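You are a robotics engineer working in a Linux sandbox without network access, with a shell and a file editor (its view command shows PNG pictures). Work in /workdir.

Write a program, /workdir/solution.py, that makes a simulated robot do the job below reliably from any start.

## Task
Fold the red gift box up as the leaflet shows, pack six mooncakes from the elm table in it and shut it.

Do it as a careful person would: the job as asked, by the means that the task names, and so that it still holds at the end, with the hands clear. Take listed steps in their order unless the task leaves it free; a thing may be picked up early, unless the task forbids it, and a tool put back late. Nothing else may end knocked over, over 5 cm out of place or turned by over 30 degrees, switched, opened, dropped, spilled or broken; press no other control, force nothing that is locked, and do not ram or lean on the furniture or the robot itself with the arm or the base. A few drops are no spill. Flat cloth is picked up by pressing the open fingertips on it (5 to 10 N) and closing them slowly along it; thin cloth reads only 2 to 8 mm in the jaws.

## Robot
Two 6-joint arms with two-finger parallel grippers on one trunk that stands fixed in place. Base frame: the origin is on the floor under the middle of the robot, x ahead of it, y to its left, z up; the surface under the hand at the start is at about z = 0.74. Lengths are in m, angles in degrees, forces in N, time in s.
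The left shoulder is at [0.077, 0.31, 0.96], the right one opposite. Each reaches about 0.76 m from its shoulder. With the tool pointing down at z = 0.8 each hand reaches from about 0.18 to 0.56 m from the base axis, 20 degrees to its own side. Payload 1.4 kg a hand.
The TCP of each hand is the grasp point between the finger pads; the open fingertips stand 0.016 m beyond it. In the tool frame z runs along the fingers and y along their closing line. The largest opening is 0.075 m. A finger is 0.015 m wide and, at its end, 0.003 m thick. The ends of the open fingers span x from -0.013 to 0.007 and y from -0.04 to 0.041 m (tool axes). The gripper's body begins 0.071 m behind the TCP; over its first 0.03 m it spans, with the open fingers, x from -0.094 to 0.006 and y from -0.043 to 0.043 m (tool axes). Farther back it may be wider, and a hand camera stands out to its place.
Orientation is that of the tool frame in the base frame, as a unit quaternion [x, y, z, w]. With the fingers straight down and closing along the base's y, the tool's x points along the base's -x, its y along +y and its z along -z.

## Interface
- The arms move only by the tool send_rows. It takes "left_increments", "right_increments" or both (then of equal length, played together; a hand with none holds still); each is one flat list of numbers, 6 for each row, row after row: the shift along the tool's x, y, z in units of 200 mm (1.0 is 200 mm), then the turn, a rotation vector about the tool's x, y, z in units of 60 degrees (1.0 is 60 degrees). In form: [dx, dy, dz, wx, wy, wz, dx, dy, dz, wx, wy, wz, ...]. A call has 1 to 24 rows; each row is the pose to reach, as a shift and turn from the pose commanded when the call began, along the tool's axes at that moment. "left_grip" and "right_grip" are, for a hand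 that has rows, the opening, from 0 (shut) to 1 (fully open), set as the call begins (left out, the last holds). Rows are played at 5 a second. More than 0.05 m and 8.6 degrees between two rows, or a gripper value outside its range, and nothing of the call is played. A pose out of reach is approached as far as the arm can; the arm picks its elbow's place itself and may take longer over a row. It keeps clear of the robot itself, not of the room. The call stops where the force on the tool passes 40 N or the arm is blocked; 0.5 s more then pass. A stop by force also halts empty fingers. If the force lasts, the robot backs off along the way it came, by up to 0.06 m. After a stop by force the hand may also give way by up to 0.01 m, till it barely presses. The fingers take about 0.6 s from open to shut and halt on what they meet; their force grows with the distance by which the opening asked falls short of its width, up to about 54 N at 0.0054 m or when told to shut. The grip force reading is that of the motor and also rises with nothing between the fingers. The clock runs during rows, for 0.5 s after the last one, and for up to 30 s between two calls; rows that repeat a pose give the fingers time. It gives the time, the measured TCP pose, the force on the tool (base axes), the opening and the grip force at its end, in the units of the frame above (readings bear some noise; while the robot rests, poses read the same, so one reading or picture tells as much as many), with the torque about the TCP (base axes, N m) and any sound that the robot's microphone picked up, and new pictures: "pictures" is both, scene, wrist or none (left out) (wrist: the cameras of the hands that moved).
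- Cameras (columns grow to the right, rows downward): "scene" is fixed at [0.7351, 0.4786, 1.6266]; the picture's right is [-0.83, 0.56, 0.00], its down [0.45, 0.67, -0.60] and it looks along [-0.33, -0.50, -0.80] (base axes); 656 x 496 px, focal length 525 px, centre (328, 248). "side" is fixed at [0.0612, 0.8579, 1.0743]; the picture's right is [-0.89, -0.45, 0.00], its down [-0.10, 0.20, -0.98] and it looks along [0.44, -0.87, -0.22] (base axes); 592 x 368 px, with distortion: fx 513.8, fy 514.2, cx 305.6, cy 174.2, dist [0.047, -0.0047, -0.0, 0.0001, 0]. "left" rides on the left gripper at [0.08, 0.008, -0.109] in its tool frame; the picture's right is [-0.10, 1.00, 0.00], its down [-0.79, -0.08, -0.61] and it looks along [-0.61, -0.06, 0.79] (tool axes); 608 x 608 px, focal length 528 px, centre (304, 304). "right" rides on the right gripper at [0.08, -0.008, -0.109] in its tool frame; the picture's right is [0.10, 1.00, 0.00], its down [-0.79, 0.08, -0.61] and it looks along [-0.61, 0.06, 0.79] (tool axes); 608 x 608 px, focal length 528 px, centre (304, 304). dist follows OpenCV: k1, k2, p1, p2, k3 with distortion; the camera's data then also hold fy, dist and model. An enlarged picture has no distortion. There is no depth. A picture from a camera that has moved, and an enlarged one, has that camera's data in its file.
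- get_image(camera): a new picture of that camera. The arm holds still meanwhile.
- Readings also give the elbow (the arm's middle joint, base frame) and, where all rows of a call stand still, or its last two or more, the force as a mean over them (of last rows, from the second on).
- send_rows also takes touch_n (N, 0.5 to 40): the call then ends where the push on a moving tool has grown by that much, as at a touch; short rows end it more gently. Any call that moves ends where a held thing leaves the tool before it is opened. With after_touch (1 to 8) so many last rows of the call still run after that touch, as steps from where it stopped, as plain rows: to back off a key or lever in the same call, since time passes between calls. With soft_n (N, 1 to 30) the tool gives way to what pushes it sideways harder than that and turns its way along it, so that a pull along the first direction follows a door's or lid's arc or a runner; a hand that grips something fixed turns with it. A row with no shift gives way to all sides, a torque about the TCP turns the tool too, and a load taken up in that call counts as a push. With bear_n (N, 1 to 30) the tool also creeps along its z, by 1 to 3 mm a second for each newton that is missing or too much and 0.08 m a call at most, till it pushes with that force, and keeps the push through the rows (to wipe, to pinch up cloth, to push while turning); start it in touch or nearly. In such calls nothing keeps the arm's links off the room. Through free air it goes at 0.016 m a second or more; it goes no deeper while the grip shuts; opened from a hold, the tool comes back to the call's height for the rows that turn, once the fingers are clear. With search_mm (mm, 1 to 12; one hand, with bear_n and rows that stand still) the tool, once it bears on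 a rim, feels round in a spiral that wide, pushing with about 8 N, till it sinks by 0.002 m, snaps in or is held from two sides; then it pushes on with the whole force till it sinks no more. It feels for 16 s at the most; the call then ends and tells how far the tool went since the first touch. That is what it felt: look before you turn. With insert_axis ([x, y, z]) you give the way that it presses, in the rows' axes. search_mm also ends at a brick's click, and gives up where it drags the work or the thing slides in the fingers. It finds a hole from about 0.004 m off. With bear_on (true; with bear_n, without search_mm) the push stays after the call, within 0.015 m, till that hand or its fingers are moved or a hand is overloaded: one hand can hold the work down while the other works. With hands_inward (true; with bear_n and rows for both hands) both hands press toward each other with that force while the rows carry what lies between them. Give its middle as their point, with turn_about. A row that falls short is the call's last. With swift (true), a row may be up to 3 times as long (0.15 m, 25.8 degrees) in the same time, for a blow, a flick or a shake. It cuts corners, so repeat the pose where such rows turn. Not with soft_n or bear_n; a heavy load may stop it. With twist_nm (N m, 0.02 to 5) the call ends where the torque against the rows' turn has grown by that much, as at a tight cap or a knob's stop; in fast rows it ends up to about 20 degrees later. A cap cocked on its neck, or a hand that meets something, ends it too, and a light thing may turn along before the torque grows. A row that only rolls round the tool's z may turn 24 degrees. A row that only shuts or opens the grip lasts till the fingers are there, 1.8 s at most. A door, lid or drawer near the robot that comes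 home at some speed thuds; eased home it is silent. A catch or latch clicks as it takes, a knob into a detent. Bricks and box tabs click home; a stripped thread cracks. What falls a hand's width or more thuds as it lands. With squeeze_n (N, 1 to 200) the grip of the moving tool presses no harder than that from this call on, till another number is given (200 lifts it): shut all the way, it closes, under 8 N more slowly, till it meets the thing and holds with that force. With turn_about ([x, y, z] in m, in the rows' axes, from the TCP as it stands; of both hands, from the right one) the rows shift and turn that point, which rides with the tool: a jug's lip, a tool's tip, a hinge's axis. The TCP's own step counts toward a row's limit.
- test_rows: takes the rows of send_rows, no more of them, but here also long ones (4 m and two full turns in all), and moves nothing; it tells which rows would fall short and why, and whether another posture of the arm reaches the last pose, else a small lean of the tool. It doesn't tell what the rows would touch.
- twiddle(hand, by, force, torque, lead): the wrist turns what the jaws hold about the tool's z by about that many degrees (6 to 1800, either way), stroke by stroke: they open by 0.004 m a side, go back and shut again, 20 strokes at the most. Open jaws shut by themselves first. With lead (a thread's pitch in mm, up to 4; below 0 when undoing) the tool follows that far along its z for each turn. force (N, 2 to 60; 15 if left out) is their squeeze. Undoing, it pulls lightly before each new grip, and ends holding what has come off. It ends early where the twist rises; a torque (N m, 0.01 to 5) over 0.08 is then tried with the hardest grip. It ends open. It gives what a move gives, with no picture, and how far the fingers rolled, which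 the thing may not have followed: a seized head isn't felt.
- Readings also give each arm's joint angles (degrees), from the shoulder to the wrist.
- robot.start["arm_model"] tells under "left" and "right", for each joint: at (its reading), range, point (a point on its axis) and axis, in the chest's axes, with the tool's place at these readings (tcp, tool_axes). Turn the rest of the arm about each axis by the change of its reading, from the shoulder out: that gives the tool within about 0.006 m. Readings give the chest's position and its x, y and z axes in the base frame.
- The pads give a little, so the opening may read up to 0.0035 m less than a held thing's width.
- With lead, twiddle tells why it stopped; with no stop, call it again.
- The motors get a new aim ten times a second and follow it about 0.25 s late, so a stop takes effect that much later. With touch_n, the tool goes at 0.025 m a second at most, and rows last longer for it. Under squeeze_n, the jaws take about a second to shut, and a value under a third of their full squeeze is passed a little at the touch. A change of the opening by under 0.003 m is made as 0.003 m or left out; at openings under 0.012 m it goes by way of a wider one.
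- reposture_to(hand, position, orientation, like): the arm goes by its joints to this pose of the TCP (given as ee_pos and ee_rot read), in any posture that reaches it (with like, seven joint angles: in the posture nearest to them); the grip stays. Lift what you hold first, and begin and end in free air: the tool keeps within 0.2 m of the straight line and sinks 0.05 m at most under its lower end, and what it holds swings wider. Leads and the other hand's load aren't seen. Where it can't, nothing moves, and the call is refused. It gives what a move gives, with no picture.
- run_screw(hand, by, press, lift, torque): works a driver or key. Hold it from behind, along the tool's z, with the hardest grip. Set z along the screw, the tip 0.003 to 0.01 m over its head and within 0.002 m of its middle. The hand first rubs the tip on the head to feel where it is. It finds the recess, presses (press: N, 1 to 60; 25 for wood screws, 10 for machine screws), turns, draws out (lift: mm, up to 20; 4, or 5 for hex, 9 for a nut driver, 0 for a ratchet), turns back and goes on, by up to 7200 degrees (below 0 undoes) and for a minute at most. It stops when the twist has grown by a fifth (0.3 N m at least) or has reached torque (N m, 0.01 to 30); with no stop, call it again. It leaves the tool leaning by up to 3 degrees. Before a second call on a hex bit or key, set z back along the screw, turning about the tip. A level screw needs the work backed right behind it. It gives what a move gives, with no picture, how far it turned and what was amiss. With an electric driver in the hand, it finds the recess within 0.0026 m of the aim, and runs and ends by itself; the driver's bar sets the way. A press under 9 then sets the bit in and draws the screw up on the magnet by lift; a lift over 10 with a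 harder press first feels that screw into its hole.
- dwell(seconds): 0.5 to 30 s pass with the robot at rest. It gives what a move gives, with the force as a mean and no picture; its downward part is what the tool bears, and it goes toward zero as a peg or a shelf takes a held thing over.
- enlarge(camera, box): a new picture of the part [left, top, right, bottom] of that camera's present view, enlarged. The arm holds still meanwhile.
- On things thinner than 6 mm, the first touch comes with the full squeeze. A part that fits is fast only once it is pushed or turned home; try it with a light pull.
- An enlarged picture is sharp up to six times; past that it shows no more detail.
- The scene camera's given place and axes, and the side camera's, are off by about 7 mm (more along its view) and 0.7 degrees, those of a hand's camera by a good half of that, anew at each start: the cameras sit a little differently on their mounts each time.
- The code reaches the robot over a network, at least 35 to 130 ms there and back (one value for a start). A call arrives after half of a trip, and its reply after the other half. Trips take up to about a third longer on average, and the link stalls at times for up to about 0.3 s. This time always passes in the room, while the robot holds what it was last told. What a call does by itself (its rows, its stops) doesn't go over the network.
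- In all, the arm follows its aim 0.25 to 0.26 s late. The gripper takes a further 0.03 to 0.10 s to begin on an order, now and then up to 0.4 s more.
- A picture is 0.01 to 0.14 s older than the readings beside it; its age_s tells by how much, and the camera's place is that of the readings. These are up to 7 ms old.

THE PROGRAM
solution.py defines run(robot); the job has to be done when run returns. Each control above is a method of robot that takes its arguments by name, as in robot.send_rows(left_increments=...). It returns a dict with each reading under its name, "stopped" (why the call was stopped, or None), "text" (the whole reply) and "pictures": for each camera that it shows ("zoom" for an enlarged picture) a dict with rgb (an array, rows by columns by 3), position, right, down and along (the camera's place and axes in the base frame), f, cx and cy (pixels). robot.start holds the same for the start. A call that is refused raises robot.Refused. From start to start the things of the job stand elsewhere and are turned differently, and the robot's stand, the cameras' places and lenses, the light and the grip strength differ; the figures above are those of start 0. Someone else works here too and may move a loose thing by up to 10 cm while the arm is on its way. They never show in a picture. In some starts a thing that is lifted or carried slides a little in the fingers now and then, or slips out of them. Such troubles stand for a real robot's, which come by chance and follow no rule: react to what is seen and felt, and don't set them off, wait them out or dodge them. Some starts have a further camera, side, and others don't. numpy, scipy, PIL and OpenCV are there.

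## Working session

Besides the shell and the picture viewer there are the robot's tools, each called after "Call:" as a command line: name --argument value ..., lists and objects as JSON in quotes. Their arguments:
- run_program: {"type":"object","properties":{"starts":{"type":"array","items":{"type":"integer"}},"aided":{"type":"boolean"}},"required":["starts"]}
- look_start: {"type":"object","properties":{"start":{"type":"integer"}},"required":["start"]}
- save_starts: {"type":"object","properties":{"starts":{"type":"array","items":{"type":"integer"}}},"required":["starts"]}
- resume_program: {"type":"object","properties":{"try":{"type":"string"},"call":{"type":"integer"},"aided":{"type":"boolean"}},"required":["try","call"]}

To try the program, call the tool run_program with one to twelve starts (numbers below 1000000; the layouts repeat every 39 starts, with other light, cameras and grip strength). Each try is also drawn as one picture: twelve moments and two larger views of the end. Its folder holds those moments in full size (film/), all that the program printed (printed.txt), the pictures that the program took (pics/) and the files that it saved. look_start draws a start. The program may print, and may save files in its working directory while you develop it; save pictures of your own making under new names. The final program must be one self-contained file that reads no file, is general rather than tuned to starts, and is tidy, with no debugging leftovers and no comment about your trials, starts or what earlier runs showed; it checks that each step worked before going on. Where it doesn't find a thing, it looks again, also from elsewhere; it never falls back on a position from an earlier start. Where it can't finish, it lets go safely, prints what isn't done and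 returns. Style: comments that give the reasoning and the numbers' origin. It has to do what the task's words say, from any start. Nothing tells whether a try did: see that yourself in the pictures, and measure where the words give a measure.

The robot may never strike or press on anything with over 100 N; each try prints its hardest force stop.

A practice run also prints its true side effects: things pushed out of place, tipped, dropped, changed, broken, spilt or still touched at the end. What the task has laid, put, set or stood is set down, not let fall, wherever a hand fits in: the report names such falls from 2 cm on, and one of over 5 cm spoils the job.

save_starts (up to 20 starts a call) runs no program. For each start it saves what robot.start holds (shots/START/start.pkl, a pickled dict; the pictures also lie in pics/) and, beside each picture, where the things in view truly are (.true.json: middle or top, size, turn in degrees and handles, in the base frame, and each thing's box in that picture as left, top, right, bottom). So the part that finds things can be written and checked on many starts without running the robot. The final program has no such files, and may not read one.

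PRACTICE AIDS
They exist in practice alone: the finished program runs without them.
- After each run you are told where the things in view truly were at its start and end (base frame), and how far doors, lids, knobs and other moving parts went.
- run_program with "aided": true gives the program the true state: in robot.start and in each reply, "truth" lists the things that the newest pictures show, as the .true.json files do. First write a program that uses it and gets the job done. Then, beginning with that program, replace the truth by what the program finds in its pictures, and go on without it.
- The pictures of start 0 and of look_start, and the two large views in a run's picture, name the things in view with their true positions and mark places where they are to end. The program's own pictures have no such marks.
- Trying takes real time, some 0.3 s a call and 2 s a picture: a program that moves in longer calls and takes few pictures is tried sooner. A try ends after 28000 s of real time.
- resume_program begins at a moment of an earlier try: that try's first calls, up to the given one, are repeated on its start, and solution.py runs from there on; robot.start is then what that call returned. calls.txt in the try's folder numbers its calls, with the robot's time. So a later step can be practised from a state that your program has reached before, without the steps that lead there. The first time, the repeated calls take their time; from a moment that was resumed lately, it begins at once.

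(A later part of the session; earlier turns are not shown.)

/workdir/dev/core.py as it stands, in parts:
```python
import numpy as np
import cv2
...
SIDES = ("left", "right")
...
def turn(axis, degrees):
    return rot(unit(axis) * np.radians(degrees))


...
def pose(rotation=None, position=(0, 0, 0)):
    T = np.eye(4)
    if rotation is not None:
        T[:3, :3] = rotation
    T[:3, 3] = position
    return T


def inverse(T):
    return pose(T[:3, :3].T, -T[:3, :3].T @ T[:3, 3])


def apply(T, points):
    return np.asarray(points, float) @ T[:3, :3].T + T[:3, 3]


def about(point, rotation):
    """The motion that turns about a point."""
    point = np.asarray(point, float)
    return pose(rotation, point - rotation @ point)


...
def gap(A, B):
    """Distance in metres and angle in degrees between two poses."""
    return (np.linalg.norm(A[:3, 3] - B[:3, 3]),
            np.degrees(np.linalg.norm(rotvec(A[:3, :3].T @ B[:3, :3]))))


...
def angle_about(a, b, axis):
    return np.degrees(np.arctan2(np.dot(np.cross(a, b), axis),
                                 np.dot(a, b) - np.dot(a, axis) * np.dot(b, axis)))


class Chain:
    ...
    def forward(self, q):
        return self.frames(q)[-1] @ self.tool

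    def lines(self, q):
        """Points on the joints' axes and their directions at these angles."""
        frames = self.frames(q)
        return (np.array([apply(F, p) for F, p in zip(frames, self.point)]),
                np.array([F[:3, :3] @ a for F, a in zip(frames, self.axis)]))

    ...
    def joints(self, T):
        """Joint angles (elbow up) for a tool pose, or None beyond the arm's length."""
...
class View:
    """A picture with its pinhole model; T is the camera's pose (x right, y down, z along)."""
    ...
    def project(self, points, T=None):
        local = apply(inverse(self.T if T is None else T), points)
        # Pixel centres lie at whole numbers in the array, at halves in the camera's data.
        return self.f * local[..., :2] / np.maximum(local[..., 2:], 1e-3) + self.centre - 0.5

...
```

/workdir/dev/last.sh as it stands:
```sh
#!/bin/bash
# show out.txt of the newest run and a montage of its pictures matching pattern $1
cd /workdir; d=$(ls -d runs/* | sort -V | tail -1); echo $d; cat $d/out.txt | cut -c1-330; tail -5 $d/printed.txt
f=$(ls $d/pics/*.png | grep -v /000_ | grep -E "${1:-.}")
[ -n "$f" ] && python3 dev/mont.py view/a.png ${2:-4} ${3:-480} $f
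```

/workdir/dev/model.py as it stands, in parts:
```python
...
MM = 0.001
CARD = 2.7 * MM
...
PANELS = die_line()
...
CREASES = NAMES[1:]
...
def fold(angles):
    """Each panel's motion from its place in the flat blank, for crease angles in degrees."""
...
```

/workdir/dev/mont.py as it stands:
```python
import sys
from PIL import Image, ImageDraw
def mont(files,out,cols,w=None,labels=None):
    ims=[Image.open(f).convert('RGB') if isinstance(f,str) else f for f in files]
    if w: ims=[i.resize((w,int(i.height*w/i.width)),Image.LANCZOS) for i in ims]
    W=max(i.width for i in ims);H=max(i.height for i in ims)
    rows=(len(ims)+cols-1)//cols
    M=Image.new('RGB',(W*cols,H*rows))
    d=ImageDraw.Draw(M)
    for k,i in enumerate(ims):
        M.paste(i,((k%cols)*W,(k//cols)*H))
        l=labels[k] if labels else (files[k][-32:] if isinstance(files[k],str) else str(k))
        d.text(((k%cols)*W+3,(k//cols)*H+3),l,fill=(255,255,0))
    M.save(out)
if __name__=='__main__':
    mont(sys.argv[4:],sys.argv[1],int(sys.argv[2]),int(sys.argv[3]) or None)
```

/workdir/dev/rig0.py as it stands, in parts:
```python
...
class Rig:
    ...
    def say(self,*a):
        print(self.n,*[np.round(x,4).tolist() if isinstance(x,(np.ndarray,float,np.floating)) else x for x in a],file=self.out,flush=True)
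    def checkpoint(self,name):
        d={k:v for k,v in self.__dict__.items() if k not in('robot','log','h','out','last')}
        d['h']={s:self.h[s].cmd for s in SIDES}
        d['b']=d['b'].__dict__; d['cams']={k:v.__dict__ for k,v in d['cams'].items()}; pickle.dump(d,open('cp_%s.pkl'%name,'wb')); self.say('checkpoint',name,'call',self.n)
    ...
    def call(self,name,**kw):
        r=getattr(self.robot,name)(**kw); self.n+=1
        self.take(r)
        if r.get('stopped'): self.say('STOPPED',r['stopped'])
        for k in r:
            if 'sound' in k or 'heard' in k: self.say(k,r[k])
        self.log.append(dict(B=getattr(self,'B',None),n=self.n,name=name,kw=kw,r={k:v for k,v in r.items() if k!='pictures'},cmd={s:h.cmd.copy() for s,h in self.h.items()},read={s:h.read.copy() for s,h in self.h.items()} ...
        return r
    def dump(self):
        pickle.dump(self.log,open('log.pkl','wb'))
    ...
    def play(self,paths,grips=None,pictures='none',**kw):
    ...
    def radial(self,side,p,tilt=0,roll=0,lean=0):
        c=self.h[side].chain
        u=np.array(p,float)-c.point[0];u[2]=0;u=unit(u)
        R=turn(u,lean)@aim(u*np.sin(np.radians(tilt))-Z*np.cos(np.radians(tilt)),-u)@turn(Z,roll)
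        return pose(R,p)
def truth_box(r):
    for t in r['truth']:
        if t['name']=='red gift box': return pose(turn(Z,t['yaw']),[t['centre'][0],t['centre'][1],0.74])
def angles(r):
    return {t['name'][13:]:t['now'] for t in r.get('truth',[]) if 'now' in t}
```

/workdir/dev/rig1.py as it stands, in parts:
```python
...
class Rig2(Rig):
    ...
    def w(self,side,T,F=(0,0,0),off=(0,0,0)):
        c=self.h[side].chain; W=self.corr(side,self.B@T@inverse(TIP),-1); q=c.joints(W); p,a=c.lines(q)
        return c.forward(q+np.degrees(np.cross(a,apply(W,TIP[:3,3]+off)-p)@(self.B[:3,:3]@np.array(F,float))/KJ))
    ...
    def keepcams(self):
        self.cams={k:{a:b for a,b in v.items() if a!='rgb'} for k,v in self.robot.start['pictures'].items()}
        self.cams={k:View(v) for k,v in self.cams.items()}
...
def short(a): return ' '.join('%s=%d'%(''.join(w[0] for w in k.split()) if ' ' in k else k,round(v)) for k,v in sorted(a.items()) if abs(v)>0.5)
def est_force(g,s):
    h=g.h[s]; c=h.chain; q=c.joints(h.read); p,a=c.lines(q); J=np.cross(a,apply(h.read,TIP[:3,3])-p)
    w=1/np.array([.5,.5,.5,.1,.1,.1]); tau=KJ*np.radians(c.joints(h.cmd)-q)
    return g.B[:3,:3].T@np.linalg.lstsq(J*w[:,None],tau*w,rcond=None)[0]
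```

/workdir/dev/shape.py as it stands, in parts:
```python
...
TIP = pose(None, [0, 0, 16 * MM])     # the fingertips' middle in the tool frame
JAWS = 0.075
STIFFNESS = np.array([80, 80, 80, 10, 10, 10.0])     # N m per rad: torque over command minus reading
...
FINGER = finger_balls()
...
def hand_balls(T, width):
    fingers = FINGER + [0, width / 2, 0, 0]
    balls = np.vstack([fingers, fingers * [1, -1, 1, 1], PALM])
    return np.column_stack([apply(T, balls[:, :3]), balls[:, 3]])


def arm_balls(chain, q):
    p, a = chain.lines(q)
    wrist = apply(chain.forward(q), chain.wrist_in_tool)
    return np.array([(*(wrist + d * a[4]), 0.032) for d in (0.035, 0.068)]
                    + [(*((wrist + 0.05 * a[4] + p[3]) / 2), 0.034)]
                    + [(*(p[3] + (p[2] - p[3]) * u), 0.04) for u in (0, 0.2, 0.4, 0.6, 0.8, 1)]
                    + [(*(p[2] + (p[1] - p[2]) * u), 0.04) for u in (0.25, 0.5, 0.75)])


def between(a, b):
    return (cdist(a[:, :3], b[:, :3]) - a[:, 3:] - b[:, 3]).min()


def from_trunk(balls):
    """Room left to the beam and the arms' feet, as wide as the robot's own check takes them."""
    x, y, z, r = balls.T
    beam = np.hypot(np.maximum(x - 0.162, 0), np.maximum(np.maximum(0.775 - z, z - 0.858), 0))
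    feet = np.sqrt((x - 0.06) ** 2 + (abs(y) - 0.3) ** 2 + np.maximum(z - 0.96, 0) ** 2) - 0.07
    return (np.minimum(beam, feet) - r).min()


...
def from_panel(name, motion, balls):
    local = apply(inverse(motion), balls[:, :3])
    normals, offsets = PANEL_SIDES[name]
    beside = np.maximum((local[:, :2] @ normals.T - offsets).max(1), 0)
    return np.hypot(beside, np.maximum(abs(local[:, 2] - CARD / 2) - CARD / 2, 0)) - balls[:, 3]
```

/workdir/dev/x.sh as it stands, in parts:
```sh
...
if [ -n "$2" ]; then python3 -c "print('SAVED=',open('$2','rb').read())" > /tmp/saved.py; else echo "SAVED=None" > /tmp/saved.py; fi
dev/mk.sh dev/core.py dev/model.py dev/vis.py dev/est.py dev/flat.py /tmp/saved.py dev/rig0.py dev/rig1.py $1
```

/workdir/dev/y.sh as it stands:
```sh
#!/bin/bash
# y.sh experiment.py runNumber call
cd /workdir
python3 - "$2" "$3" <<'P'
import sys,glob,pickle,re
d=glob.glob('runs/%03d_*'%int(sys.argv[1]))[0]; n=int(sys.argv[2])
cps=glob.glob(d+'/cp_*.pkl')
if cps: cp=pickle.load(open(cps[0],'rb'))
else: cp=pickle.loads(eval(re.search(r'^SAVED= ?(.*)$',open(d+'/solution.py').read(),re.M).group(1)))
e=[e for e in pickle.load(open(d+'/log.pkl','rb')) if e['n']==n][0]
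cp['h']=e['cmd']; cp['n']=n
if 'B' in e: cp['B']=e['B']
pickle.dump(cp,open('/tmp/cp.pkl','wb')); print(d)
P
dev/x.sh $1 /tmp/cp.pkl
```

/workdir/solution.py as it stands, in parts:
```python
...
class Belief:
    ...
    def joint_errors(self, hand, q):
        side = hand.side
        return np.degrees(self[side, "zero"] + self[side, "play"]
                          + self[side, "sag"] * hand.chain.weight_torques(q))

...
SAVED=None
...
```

```bash
cd /workdir; python3 - <<'E'
s=open('dev/shape.py').read()
s=s.replace('''def arm_balls(chain, q):
    p, a = chain.lines(q)
    wrist = apply(chain.forward(q), chain.wrist_in_tool)
    return np.array([(*(wrist + d * a[4]), 0.032) for d in (0.035, 0.068)]
                    + [(*((wrist + 0.05 * a[4] + p[3]) / 2), 0.034)]
                    + [(*(p[3] + (p[2] - p[3]) * u), 0.04) for u in (0, 0.2, 0.4, 0.6, 0.8, 1)]
                    + [(*(p[2] + (p[1] - p[2]) * u), 0.04) for u in (0.25, 0.5, 0.75)])
''','''def arm_balls(chain, q):
    """The wrist's motor, the forearm and the upper arm."""
    p, a = chain.lines(q)
    wrist = p[5] + a[5] * np.dot(p[4] - p[5], a[5])
    centres = ([wrist + 0.035 * a[4], wrist + 0.068 * a[4], (wrist + 0.05 * a[4] + p[3]) / 2]
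               + [p[3] + (p[2] - p[3]) * u for u in (0, 0.2, 0.4, 0.6, 0.8, 1)]
               + [p[2] + (p[1] - p[2]) * u for u in (0.25, 0.5, 0.75)])
    return np.column_stack([centres, [0.032] * 3 + [0.04] * 9])


def coarse(balls):
    """Enough of a hand's and arm's balls to tell the distance between two arms."""
    return balls[[0, 12, 20, 26, 31, 35, 36, 48, 56, 62, 67, 71, 72, 75, 84, 87] + list(range(88, len(balls)))]
''')
open('dev/shape.py','w').write(s)
E
cat > dev/rig2.py <<'E'


class Short(Exception):
    pass


class Key:
    """A pose of the fingertips in the box frame, and what holds there."""

    def __init__(self, T, width=0.0, force=(0, 0, 0), at=(0, 0, 0), folds=None, touch=()):
        self.T, self.width, self.folds, self.touch = T, width, folds or {}, touch
        self.force, self.at = np.array(force, float), np.array(at, float)

    def but(self, shift=(0, 0, 0), back=0.0, **changes):
        other = copy.copy(self)
        other.T = pose(None, shift) @ self.T @ pose(None, -back * Z)
        other.__dict__.update(changes)
        return other


def heading(azimuth, tilt=90):
    a, t = np.radians([azimuth, tilt])
    return np.array([np.cos(a) * np.sin(t), np.sin(a) * np.sin(t), -np.cos(t)])


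def on_panel(name, along, out, up=0.0):
    """A point of the flat blank by its place along a crease, out from it and over the card's middle."""
    _, point, axis, _ = PANELS[name]
    return point + along * axis + out * np.cross(Z, axis) + up * Z


def grasp(name, along, out, slant, flip):
    """The fingers on a flat panel's faces, pointing at its crease and slanted along it."""
    axis = PANELS[name][2]
    z = turn(Z, slant) @ np.cross(axis, Z)
    return pose(np.column_stack([np.cross(flip * Z, z), flip * Z, z]), on_panel(name, along, out))


class Cell(Rig):
    def view(self,cam,r=None):
        r=r or self.last; v=View(r['pictures'][cam]); v.hand=None
        if cam in SIDES:
            h=self.h[cam]; v.hand=h; v.q=h.chain.joints(h.read); v.mount=inverse(h.read)@v.T; v.width=h.width
        return v

    def take(self,r):
        Rig.take(self,r)
        if not hasattr(self,'now'): self.now={}
        self.now.update(true_folds(r))

    def truly(self, side, T, sign=1):
        """From the tool pose that is read to the true one, or back."""
        h = self.h[side]
        q = h.chain.joints(T)
        return None if q is None else h.chain.forward(q + sign * self.b.joint_errors(h, q))

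    def at(self, side):
        return inverse(self.B) @ self.truly(side, self.h[side].read) @ TIP

    def angles_for(self, side, key, exact=True):
        """True and commanded joint angles for a key: the soft joints give its force by their lag."""
        h = self.h[side]
        W = self.B @ key.T
        q = h.chain.joints(W @ inverse(TIP))
        if q is None:
            return None, None
        command = q - self.b.joint_errors(h, q) if exact else q
        if np.any(key.force):
            p, a = h.chain.lines(q)
            torques = np.cross(a, apply(W, key.at) - p) @ self.B[:3, :3] @ key.force
            command = command + np.degrees(torques / STIFFNESS)
        return q, command

    def balls(self, side, q, width):
        chain = self.h[side].chain
        return np.vstack([hand_balls(chain.forward(q) @ TIP, width), arm_balls(chain, q)])

    def body(self, side):
        h = self.h[side]
        return np.vstack([coarse(self.balls(side, h.chain.joints(T), h.width)) for T in (h.read, h.cmd)])

    def placed(self, folds):
        key = tuple(round({**self.rest, **folds}.get(name, 0)) for name in CREASES)
        if key not in self.cache:
            self.cache[key] = fold(dict(zip(CREASES, key)))
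        return self.cache[key]

    def room(self, side, keys, enough=-9.0, explain=False):
        """The smallest margin along these keys, 1 where all is ample, and the balls that they sweep."""
        chain, worst, swept, why = self.h[side].chain, 9.0, [], None
        for key in keys:
            q, command = self.angles_for(side, key, False)
            if q is None:
                return (-9.0, 'reach') if explain else (-9.0, None)
            both = np.array([q, command])
            spare = np.minimum(both - chain.range[:, 0], chain.range[:, 1] - both).min(0)
            margins = {'joints': ((spare - [3, 3, 12, 3, 8, 3]) / [12, 12, 25, 12, 12, 12]).min()}
            if margins['joints'] > enough:
                balls = self.balls(side, q, key.width)
                aimed = self.balls(side, command, key.width) if np.any(key.force) else balls
                swept += [coarse(balls), coarse(aimed)]
                local = np.column_stack([apply(inverse(self.B), balls[:, :3]), balls[:, 3]])[:-8]
                # The fingers' ends are meant to touch; farther back an error of angle counts for more.
                back = np.linalg.norm(local[:, :3] - key.T[:3, 3], axis=1) - key.width / 2
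                need = np.interp(back, [0.01, 0.1], [0.002, 0.012])
                rest = np.ones(len(local), bool)
                rest[:12] = rest[36:48] = False
                margins['trunk'] = (from_trunk(aimed[:-8]) - 0.006) / 0.02
                margins['table'] = ((local[:, 2] - local[:, 3]) / need)[rest].min()
                if len(self.things):
                    margins['things'] = between(balls[:-6], self.things) / 0.02
                for name, motion in self.placed(key.folds).items():
                    d = from_panel(name, motion, local) / need
                    margins[name] = d[2 * len(FINGER):].min() if name in key.touch else d[rest].min() if key.touch else d.min()
            if min(margins.values()) < worst:
                worst = min(margins.values()); why = min(margins, key=margins.get), keys.index(key)
            if worst < enough:
                break
        if explain: return round(worst,2), why
        return worst, np.vstack(swept) if swept else None

    def rank(self, make, grid, sides=SIDES, top=12):
        """The roomiest ways to do a step, of all that the grid of its parameters spans."""
        found, enough = [], -1.5
        for side, *values in itertools.product(sides, *grid):
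            keys = make(*values)
            worst, swept = self.room(side, keys, enough)
            if worst > enough:
                found.append((min(worst, 1) + 0.1 * min(worst, 2), side, values, keys, swept))
                if len(found) > top:
                    found = sorted(found, key=lambda f: -f[0])[:top]
                    enough = max(enough, min(found[-1][0] / 1.1, 0.99))
        if not found: self.say('NOTHING'); raise Short()
        return sorted(found, key=lambda f: -f[0])

    def check(self,r):
        bad=[v for k,v in r.items() if 'out of reach' in k]
        if bad: self.say('SHORT',bad); self.call('get_image',camera='scene'); raise Short()

    def joint_path(self, side, ends, step=0.03, turn_step=7.0):
        """Rows through commanded joint angles."""
        h = self.h[side]
        path, q = [], h.chain.joints(h.cmd)
        for end in ends:
            probe = [h.chain.forward(q + (end - q) * u) for u in np.linspace(0, 1, 7)]
            d, a = np.max([gap(A, B) for A, B in zip(probe, probe[1:])], 0) * 6
            count = max(1, int(np.ceil(max(d / step, a / turn_step))))
            path += [h.chain.forward(q + (end - q) * (k + 1) / count) for k in range(count)]
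            q = end
        return path

    def do(self, side, *keys, step=0.02, turn_step=6.0, grip=None, hold=0, tag=None, **options):
        ends = [self.angles_for(side, key)[1] for key in keys]
        if any(e is None for e in ends): self.say('UNREACHABLE',tag); raise Short()
        path = self.joint_path(side, ends, step, turn_step)
        r = self.play({side: path + path[-1:] * hold}, None if grip is None else {side: min(grip / JAWS, 1)}, **options)
        self.check(r)
        if tag is not None: self.report(side, keys[-1], tag)
        return r

    def report(self, side, key, tag):
        r=self.last; tb=truth_box(r) if 'truth' in r else None
        o=[tag,side[0],'err',((self.at(side)-key.T)[:3,3]*1000).round().astype(int),'F',est_force(self,side).round().astype(int),'w',round(self.h[side].width*1000)]
        if tb is not None: o+=['box',((inverse(self.B)@tb)[:2,3]*1000).round().astype(int),round(angle_about(self.B[:3,0],tb[:3,0],Z))]+[(round(t['centre'][2]*1000-741),t['tilt']) for t in r['truth'] if t['name']=='red gift box']
        self.say(*o,short(angles(r)))

    def travel(self, side, key, grip=None, **options):
        """To a key through free air: straight by the joints where that is clear, else over the top."""
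        h = self.h[side]
        here, other = self.at(side), self.body(SIDES[side == "left"])
        width = max(h.width, key.width)
        best = None
        for height, aside in itertools.product((0, 0.08, 0.13, 0.19, 0.25), (0, 0.12)):
            stops = [Key(T, width).but((0, 0, max(height - T[2, 3], 0))) for T in (here, key.T)]
            if aside:
                middle = (self.B @ stops[0].T)[:3, 3] / 2 + (self.B @ stops[1].T)[:3, 3] / 2
                stops.insert(1, Key(inverse(self.B) @ self.radial(side, [min(middle[0], 0.4), 0.3 * np.sign(h.chain.point[0, 1]), max(middle[2], 0.88)]), width))
            ends = [self.angles_for(side, k)[1] for k in stops + [key]]
            if any(e is None for e in ends):
                continue
            path = self.joint_path(side, ends, 0.02, 12)
            probes = [Key(inverse(self.B) @ self.truly(side, T) @ TIP, width) for T in path[1:-2]] or [key]
            worst, swept = self.room(side, probes)
            score = min(worst, between(swept, other) / 0.06, 0.8) - height - aside if swept is not None else -9
            if best is None or score > best[0]:
                best = score, stops, height, aside
            if score > 0.79 - height - aside:
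                break
        if best[0] < 0: self.say('TIGHT TRAVEL',side,best[0],best[2:])
        return self.do(side, *best[1], key, step=0.04, turn_step=7.5, grip=key.width if grip is None else grip, **options)

    def park(self, side):
        sign = np.sign(self.h[side].chain.point[0, 1])
        self.travel(side, Key(inverse(self.B) @ self.radial(side, [0.3, 0.36 * sign, 0.93]), self.h[side].width))

    def sync(self, *cams):
        for cam in cams or ('scene',):
            r = self.call('get_image', camera=cam)
            if truth_box(r) is not None: self.B = truth_box(r)
        self.rest.update(self.now); self.say('sync',self.B[:2,3],round(np.degrees(np.arctan2(self.B[1,0],self.B[0,0]))),' '.join('%s=%d'%(ABBR[k],round(v)) for k,v in self.rest.items() if abs(v)>0.5))

    def zoom(self,p=(0,0,0),half=0.16,cam='scene'):
        v=self.cams[cam]; w=apply(self.B,np.array(p)/1000); c=v.project(w); s=half*v.f/np.linalg.norm(w-v.T[:3,3])
        return self.call('enlarge',camera=cam,box=[float(x) for x in (max(c[0]-s*1.3,0),max(c[1]-s,0),min(c[0]+s*1.3,2*v.centre[0]),min(c[1]+s,2*v.centre[1]))])

    calibrate=Rig2.calibrate; fresh=Rig2.fresh; keepcams=Rig2.keepcams

TRUE={'front wall':'front','wall top':'rim','inner wall':'inner','back wall':'back','lid':'lid','lid flap':'flap'}
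for n_,s_ in (('right',1),('left',-1)): TRUE.update({n_+' side':('side',s_),n_+' front ear':('front ear',s_),n_+' back ear':('back ear',s_),n_+' lid wing':('wing',s_)})
ABBR={v:(''.join(w[0] for w in k.split()) if ' ' in k else k) for k,v in TRUE.items()}
def true_folds(r): return {TRUE[k]:v for k,v in angles(r).items()}
def run(robot):
    g=Cell(robot,SAVED); g.cache={}
    if SAVED is None: g.keepcams(); g.calibrate()
    if not hasattr(g,'rest'): g.rest={}
    if not hasattr(g,'things'): g.things=np.zeros((0,4))
    if SAVED is None:
        g.things=np.array([[*t['centre'],0.027] for t in robot.start['truth'] if t['name']=='mooncake']); g.checkpoint('cal')
    try: work(g)
    except Short: pass
    finally: g.cache={}; g.checkpoint('end'); g.dump()
E
sed -i 's/^import numpy as np/import copy\nimport itertools\n\nimport numpy as np/' dev/core.py
sed -i 's#dev/model.py dev/vis.py#dev/model.py dev/shape.py dev/vis.py#; s#dev/rig1.py \$1#dev/rig1.py dev/rig2.py $1#' dev/x.sh
sed -i "s/self.log.append(dict(B=getattr(self,'B',None),/self.log.append(dict(B=getattr(self,'B',None),rest=dict(getattr(self,'rest',{})),now=dict(getattr(self,'now',{})),/" dev/rig0.py
sed -i "s/^if 'B' in e: cp\['B'\]=e\['B'\]/cp.update({k:e[k] for k in('B','rest','now') if k in e})/" dev/y.sh
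cat > dev/sk.py <<'E'


def rolling_pinch(name, rest, along, slant, flip):
    """One fingertip pins the floor, the other takes the side's cut edge and lifts it as the hand rolls."""
    inside = np.interp(rest, [0, 10], [22, 10]) * MM
    _, point, axis, _ = PANELS[name]
    out = np.cross(Z, axis)
    R = (about(point, turn(axis, 90)) @ grasp(name, along, 0, slant, flip))[:3, :3]
    pin = on_panel(name, along, -inside, CARD / 2)
    spread = np.sign(R[:, 1] @ out) * Y

    def key(roll, width, press, angle, share=0.0, lift=0.0):
        T = pose(turn(axis, roll) @ R, pin + Z * (lift + 0.004 * abs(np.sin(np.radians(slant))))) @ pose(None, spread * width / 2)
        return Key(T, width, -press * Z, spread * width * (share - 0.5), {name: angle}, ("floor", name))

    wide = min(inside + 0.052, 0.074)
    keys = [key(-2.4, wide, 0, rest, lift=0.05), key(-2.4, wide, 0, rest, lift=0.004), key(-2.4, wide, 28 if rest < 8 else 20, rest, 0.5)]
    for angle in (rest, rest + 8, rest + 16, rest + 24, rest + 33):
        edge = on_panel(name, along, 0) + turn(axis, angle) @ out * 0.041 - pin
        start = on_panel(name, along, 0) + turn(axis, rest) @ out * 0.041 - pin
        roll = angle_about(start, edge, axis) - 2.4
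        keys.append(key(roll, edge @ turn(axis, roll) @ out, 28 if rest < 8 else 20, angle, 0.5 if angle == rest else 0.1))
    return keys


def side_first(g, s):
    name = ('side', s); rest = g.rest.get(name, 0)
    make = lambda *v: rolling_pinch(name, rest, *v)
    pick = lambda keys: [keys[2], keys[-1]]
    score, side, values, _, _ = g.rank(lambda *v: pick(make(*v)), [np.array([-45, 0, 45]) * MM, [0, -12, 12, -25, 25, -35, 35, -45, 45], [1, -1]])[0]
    keys = make(*values); g.say('pinch', s, side, values, score, g.room(side, pick(keys), explain=True))
    g.park(SIDES[side == 'left'])
    g.travel(side, keys[0], pictures='wrist')
    g.do(side, keys[1]); g.do(side, keys[2], step=0.012, tag='press')
    g.do(side, keys[3], grip=0.0, squeeze_n=22 if rest < 8 else 15, hold=5, tag='squeeze')
    g.do(side, *keys[4:], turn_step=3, tag='rolled')
    g.call('dwell', seconds=5); g.report(side, keys[-1], 'held')
    g.do(side, keys[-1].but((0, 0, 0.003), force=0 * Z), grip=keys[0].width, squeeze_n=200, hold=2)
    g.do(side, keys[0]); g.sync(side)


def deep_pinch(name, rest, along, slant, flip, first, last=135):
    _, point, axis, _ = PANELS[name]
    reach = 0.041 * np.sin(np.radians(first - rest))
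    depth = min(0.041 * np.sin(np.radians(rest)) - 0.003, 0.033)
    def key(angle, width, out, off=0.0, state=None, press=0):
        T = about(point, turn(axis, angle)) @ pose(None, off * Z) @ grasp(name, along, out, slant, flip)
        return Key(T, width, -press * Z, folds={name: angle if state is None else state}, touch=(name,))
    wide = reach + 0.02
    low = max(0.041 * np.cos(np.radians(first - rest)) - depth, 0.007)
    return [key(first, wide, low + 0.06, -reach / 2, rest), key(first, wide, low, -reach / 2, rest),
            key(first, 0.003, 0.041 - depth, press=2)] + [key(a, 0.003, 0.041 - depth, press=3) for a in np.linspace(first, last, 5)[1:]]


def side_deep(g, s):
    name = ('side', s); rest = g.rest.get(name, 0)
    make = lambda *v: deep_pinch(name, rest, *v)
    pick = lambda keys: [keys[-1], keys[1], keys[2]]
    score, side, values, _, _ = g.rank(lambda *v: pick(make(*v)), [np.array([-45, 0, 45]) * MM, [0, -12, 12, -25, 25, -35, 35, -45, 45], [1, -1], [min(rest + 52, 90)]])[0]
    keys = make(*values); g.say('deep', s, side, values, score, g.room(side, pick(keys), explain=True))
    g.park(SIDES[side == 'left'])
    g.travel(side, keys[0], pictures='wrist')
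    g.do(side, keys[1], tag='astride')
    g.do(side, keys[2], grip=0.0, squeeze_n=200, hold=4, step=0.005, tag='shut')
    g.do(side, *keys[3:], tag='over')
    g.call('dwell', seconds=12); g.report(side, keys[-1], 'held')
    g.do(side, *keys[-2:2:-1])
    g.do(side, keys[3].but(force=0 * Z), grip=0.035, hold=2); g.do(side, keys[3].but(back=0.06, force=0 * Z)); g.sync(side)
E
cat > dev/e19.py <<'E'
def work(g):
    for s in (1,-1):
        for k in range(4):
            if g.rest.get(('side',s),0)>25: break
            side_first(g,s)
        else: return
        side_deep(g,s)
    g.sync()
E
dev/x.sh "dev/sk.py dev/e19.py" runs/009_start32/cp_cal.pkl; grep -n "Short" solution.py | head -3
```

```text
672:class Short(Exception): pass
706:        if bad: self.say('SHORT',bad); self.call('get_image',camera='scene'); raise Short()
730:    except Short: pass
```

Call:
resume_program --try "009_start32" --call 10 --aided true

```text
start 32: the program ran to its end; ended at 118 s after 40 calls; force stops 0; side effects: none; picture: runs/034_start32/film.png
truly, at the start (base frame, m): red gift box middle [0.422, 0.037, 0.741], turned -179.0 degrees; mooncake middle [0.487, -0.297, 0.753], turned -10.0 degrees; red gift box inside top [0.422, 0.035, 0.743], turned -179.0 degrees; mooncake middle [0.638, -0.2, 0.753], turned 44.0 degrees; mooncake middle [0.501, 0.286, 0.753], turned -73.0 degrees; mooncake middle [0.642, 0.145, 0.753], turned 20.0 degrees; mooncake middle [0.407, -0.313, 0.753], turned -39.0 degrees; mooncake middle [0.353, 0.274, 0.753], turned -104.0 degrees; red gift box right lid wing middle [0.317, -0.152, 0.741], turned to 0.0 degrees (shut 90.0, open 0.0); red gift box right back ear middle [0.306, -0.059, 0.741], turned to 0.0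 degrees (shut 90.0, open 0.0); red gift box lid middle [0.425, -0.147, 0.741], turned to 0.0 degrees (shut 90.0, open 0.0); red gift box back wall middle [0.423, -0.058, 0.741], turned to -0.0 degrees (shut 90.0, open 0.0); red gift box right side middle [0.305, 0.035, 0.741], turned to 0.0 degrees (shut 90.0, open 0.0); red gift box lid flap middle [0.426, -0.233, 0.741], turned to 0.0 degrees (shut 90.0, open 0.0); green lead middle [0.393, 0.445, 0.742]; wide green plug middle [0.372, 0.559, 0.744], turned -107.0 degrees
truly, at the end (base frame, m): red gift box middle [0.447, 0.029, 0.742], turned 177.0 degrees; mooncake middle [0.487, -0.297, 0.753], turned -10.0 degrees; red gift box inside top [0.447, 0.027, 0.743], turned 177.0 degrees; mooncake middle [0.638, -0.2, 0.753], turned 44.0 degrees; mooncake middle [0.501, 0.286, 0.753], turned -73.0 degrees; mooncake middle [0.642, 0.145, 0.753], turned 20.0 degrees; mooncake middle [0.407, -0.313, 0.753], turned -39.0 degrees; mooncake middle [0.353, 0.274, 0.753], turned -104.0 degrees; red gift box right side middle [0.332, 0.035, 0.751], turned to 26.3 degrees (shut 90.0, open 0.0); red gift box right back ear middle [0.327, -0.058, 0.751], turned to 0.0 degrees (shut 90.0, open 0.0); red gift box right front ear middle [0.338, 0.132, 0.751], turned to 0.0 degrees (shut 90.0, open 0.0); red gift box back wall middle [0.441, -0.066, 0.742], turned to 0.0 degrees (shut 90.0, open 0.0); red gift box front wall middle [0.453, 0.123, 0.742], turned to 0.1 degrees (shut 90.0, open 0.0); red gift box right lid wing middle [0.328, -0.152, 0.742], turned to 0.1 degrees (shut 90.0, open 0.0); red gift box wall top middle [0.454, 0.147, 0.742], turned to -0.0 degrees (shut 90.0, open 0.0); red gift box inner wall middle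 [0.456, 0.17, 0.742], turned to -0.0 degrees (shut 90.0, open 0.0)
truly, parts that move: red gift box right lid wing turns from 90 (shut) to 0 (open) degrees: 0 at the start, 0 to 0.1 on the way, 0.1 at the end; red gift box right back ear turns from 90 (shut) to 0 (open) degrees: 0 at the start, 0 to 0 on the way, 0 at the end; red gift box lid turns from 90 (shut) to 0 (open) degrees: 0 at the start, -0.1 to 0 on the way, -0 at the end; red gift box back wall turns from 90 (shut) to 0 (open) degrees: -0 at the start, -0 to 0.4 on the way, 0 at the end; red gift box right side turns from 90 (shut) to 0 (open) degrees: 0 at the start, 0 to 51.9 on the way, 26.3 at the end; red gift box lid flap turns from 90 (shut) to 0 (open) degrees: 0 at the start, 0 to 0 on the way, 0 at the end; red gift box right front ear turns from 90 (shut) to 0 (open) degrees: 0 at the start, 0 to 0 on the way, 0 at the end; red gift box front wall turns from 90 (shut) to 0 (open) degrees: -0 at the start, -0 to 0.2 on the way, 0.1 at the end
```

```bash
cd /workdir; dev/last.sh 'zzz' 3 520 
```

```text
runs/034_start32
10 pinch 1 left [np.float64(-0.045), -12, 1] 1.2 (np.float64(2.2), ('joints', 0))
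14 press l err [7, -7, 0] F [-1, 1, -29] w 75 box [0, 1] 0 (0, 0) 
15 squeeze l err [9, -8, -1] F [-1, 1, -29] w 62 box [3, 1] 0 (0, 0) 
16 rolled l err [7, -7, -1] F [2, 1, -27] w 55 box [3, 1] 0 (0, 0) rs=32
17 held l err [7, -7, -10] F [2, 0, -24] w 0 box [8, 4] -2 (1, 0) rs=5
20 sync [0.428, 0.029] 179 rs=9
20 pinch 1 right [np.float64(-0.045), 12, -1] 1.2 (np.float64(2.04), ('joints', 0))
24 press r err [3, 1, 2] F [-1, 0, -22] w 64 box [0, 0] 0 (0, 0) rs=9
25 squeeze r err [5, 2, 2] F [-1, 0, -22] w 53 box [3, 0] 0 (0, 0) rs=9
26 rolled r err [7, 2, 1] F [1, 0, -20] w 43 box [2, -1] 0 (0, 0) rs=40
27 held r err [9, 2, 1] F [1, 0, -19] w 38 box [0, 0] 0 (0, 0) rs=36
30 sync [0.434, 0.029] 179 rs=16
30 pinch 1 right [np.float64(0.045), 25, -1] 1.2 (np.float64(2.14), ('joints', 1))
34 press r err [3, 6, 2] F [-1, -1, -22] w 63 box [0, 0] 0 (0, 0) rs=16
35 squeeze r err [5, 6, 2] F [-1, -1, -23] w 54 box [2, -1] 0 (0, 0) rs=16
36 rolled r err [6, 5, 1] F [1, 0, -20] w 41 box [1, 0] 0 (0, 0) rs=48
37 held r err [8, 5, 1] F [1, 0, -20] w 37 box [-1, 0] 0 (1, 0) rs=44
40 sync [0.441, 0.029] 177 rs=21
40 pinch 1 right [np.float64(0.0), 25, -1] 1.2 (np.float64(2.0), ('joints', 0))
44 press r err [5, 6, 1] F [-1, -1, -22] w 62 box [0, 0] 0 (0, 0) rs=21
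45 squeeze r err [6, 5, 1] F [-1, -1, -23] w 48 box [1, 0] 0 (0, 0) rs=21
46 rolled r err [8, 4, 1] F [1, 0, -20] w 35 box [0, 0] 0 (0, 0) rs=52
47 held r err [8, 4, 1] F [1, 0, -20] w 35 box [0, 0] 0 (0, 0) rs=52
50 sync [0.447, 0.029] 177 rs=26
50 checkpoint end call 50
```

```bash
cd /workdir && ls dev runs | head -150
```

```text
dev:
apex.py
ba.py
core.py
e1.py
e10.py
e11.py
e12.py
e13.py
e14.py
e15.py
e16.py
e17.py
e18.py
e19.py
e2.py
e3.py
e4.py
e5.py
e6.py
e7.py
e8.py
e9.py
est.py
fitcol.py
fitcol2.py
fitcol3.py
flat.py
geo.py
kin.py
last.sh
leaf.py
mk.sh
model.py
mont.py
plot.py
pnp.py
rect.py
rig0.py
rig1.py
rig2.py
shape.py
sk.py
stiff.py
stiff2.py
t1.py
tab.py
top.py
vis.py
x.sh
y.sh

runs:
003_start1
004_start1
005_start1
006_start3
007_start3
008_start3
009_start32
010_start32
011_start32
012_start32
013_start32
014_start32
015_start32
016_start32
017_start32
018_start32
019_start32
020_start32
021_start32
022_start32
023_start32
024_start32
025_start32
026_start32
027_start32
028_start32
029_start32
030_start32
031_start32
032_start32
033_start32
034_start32
```

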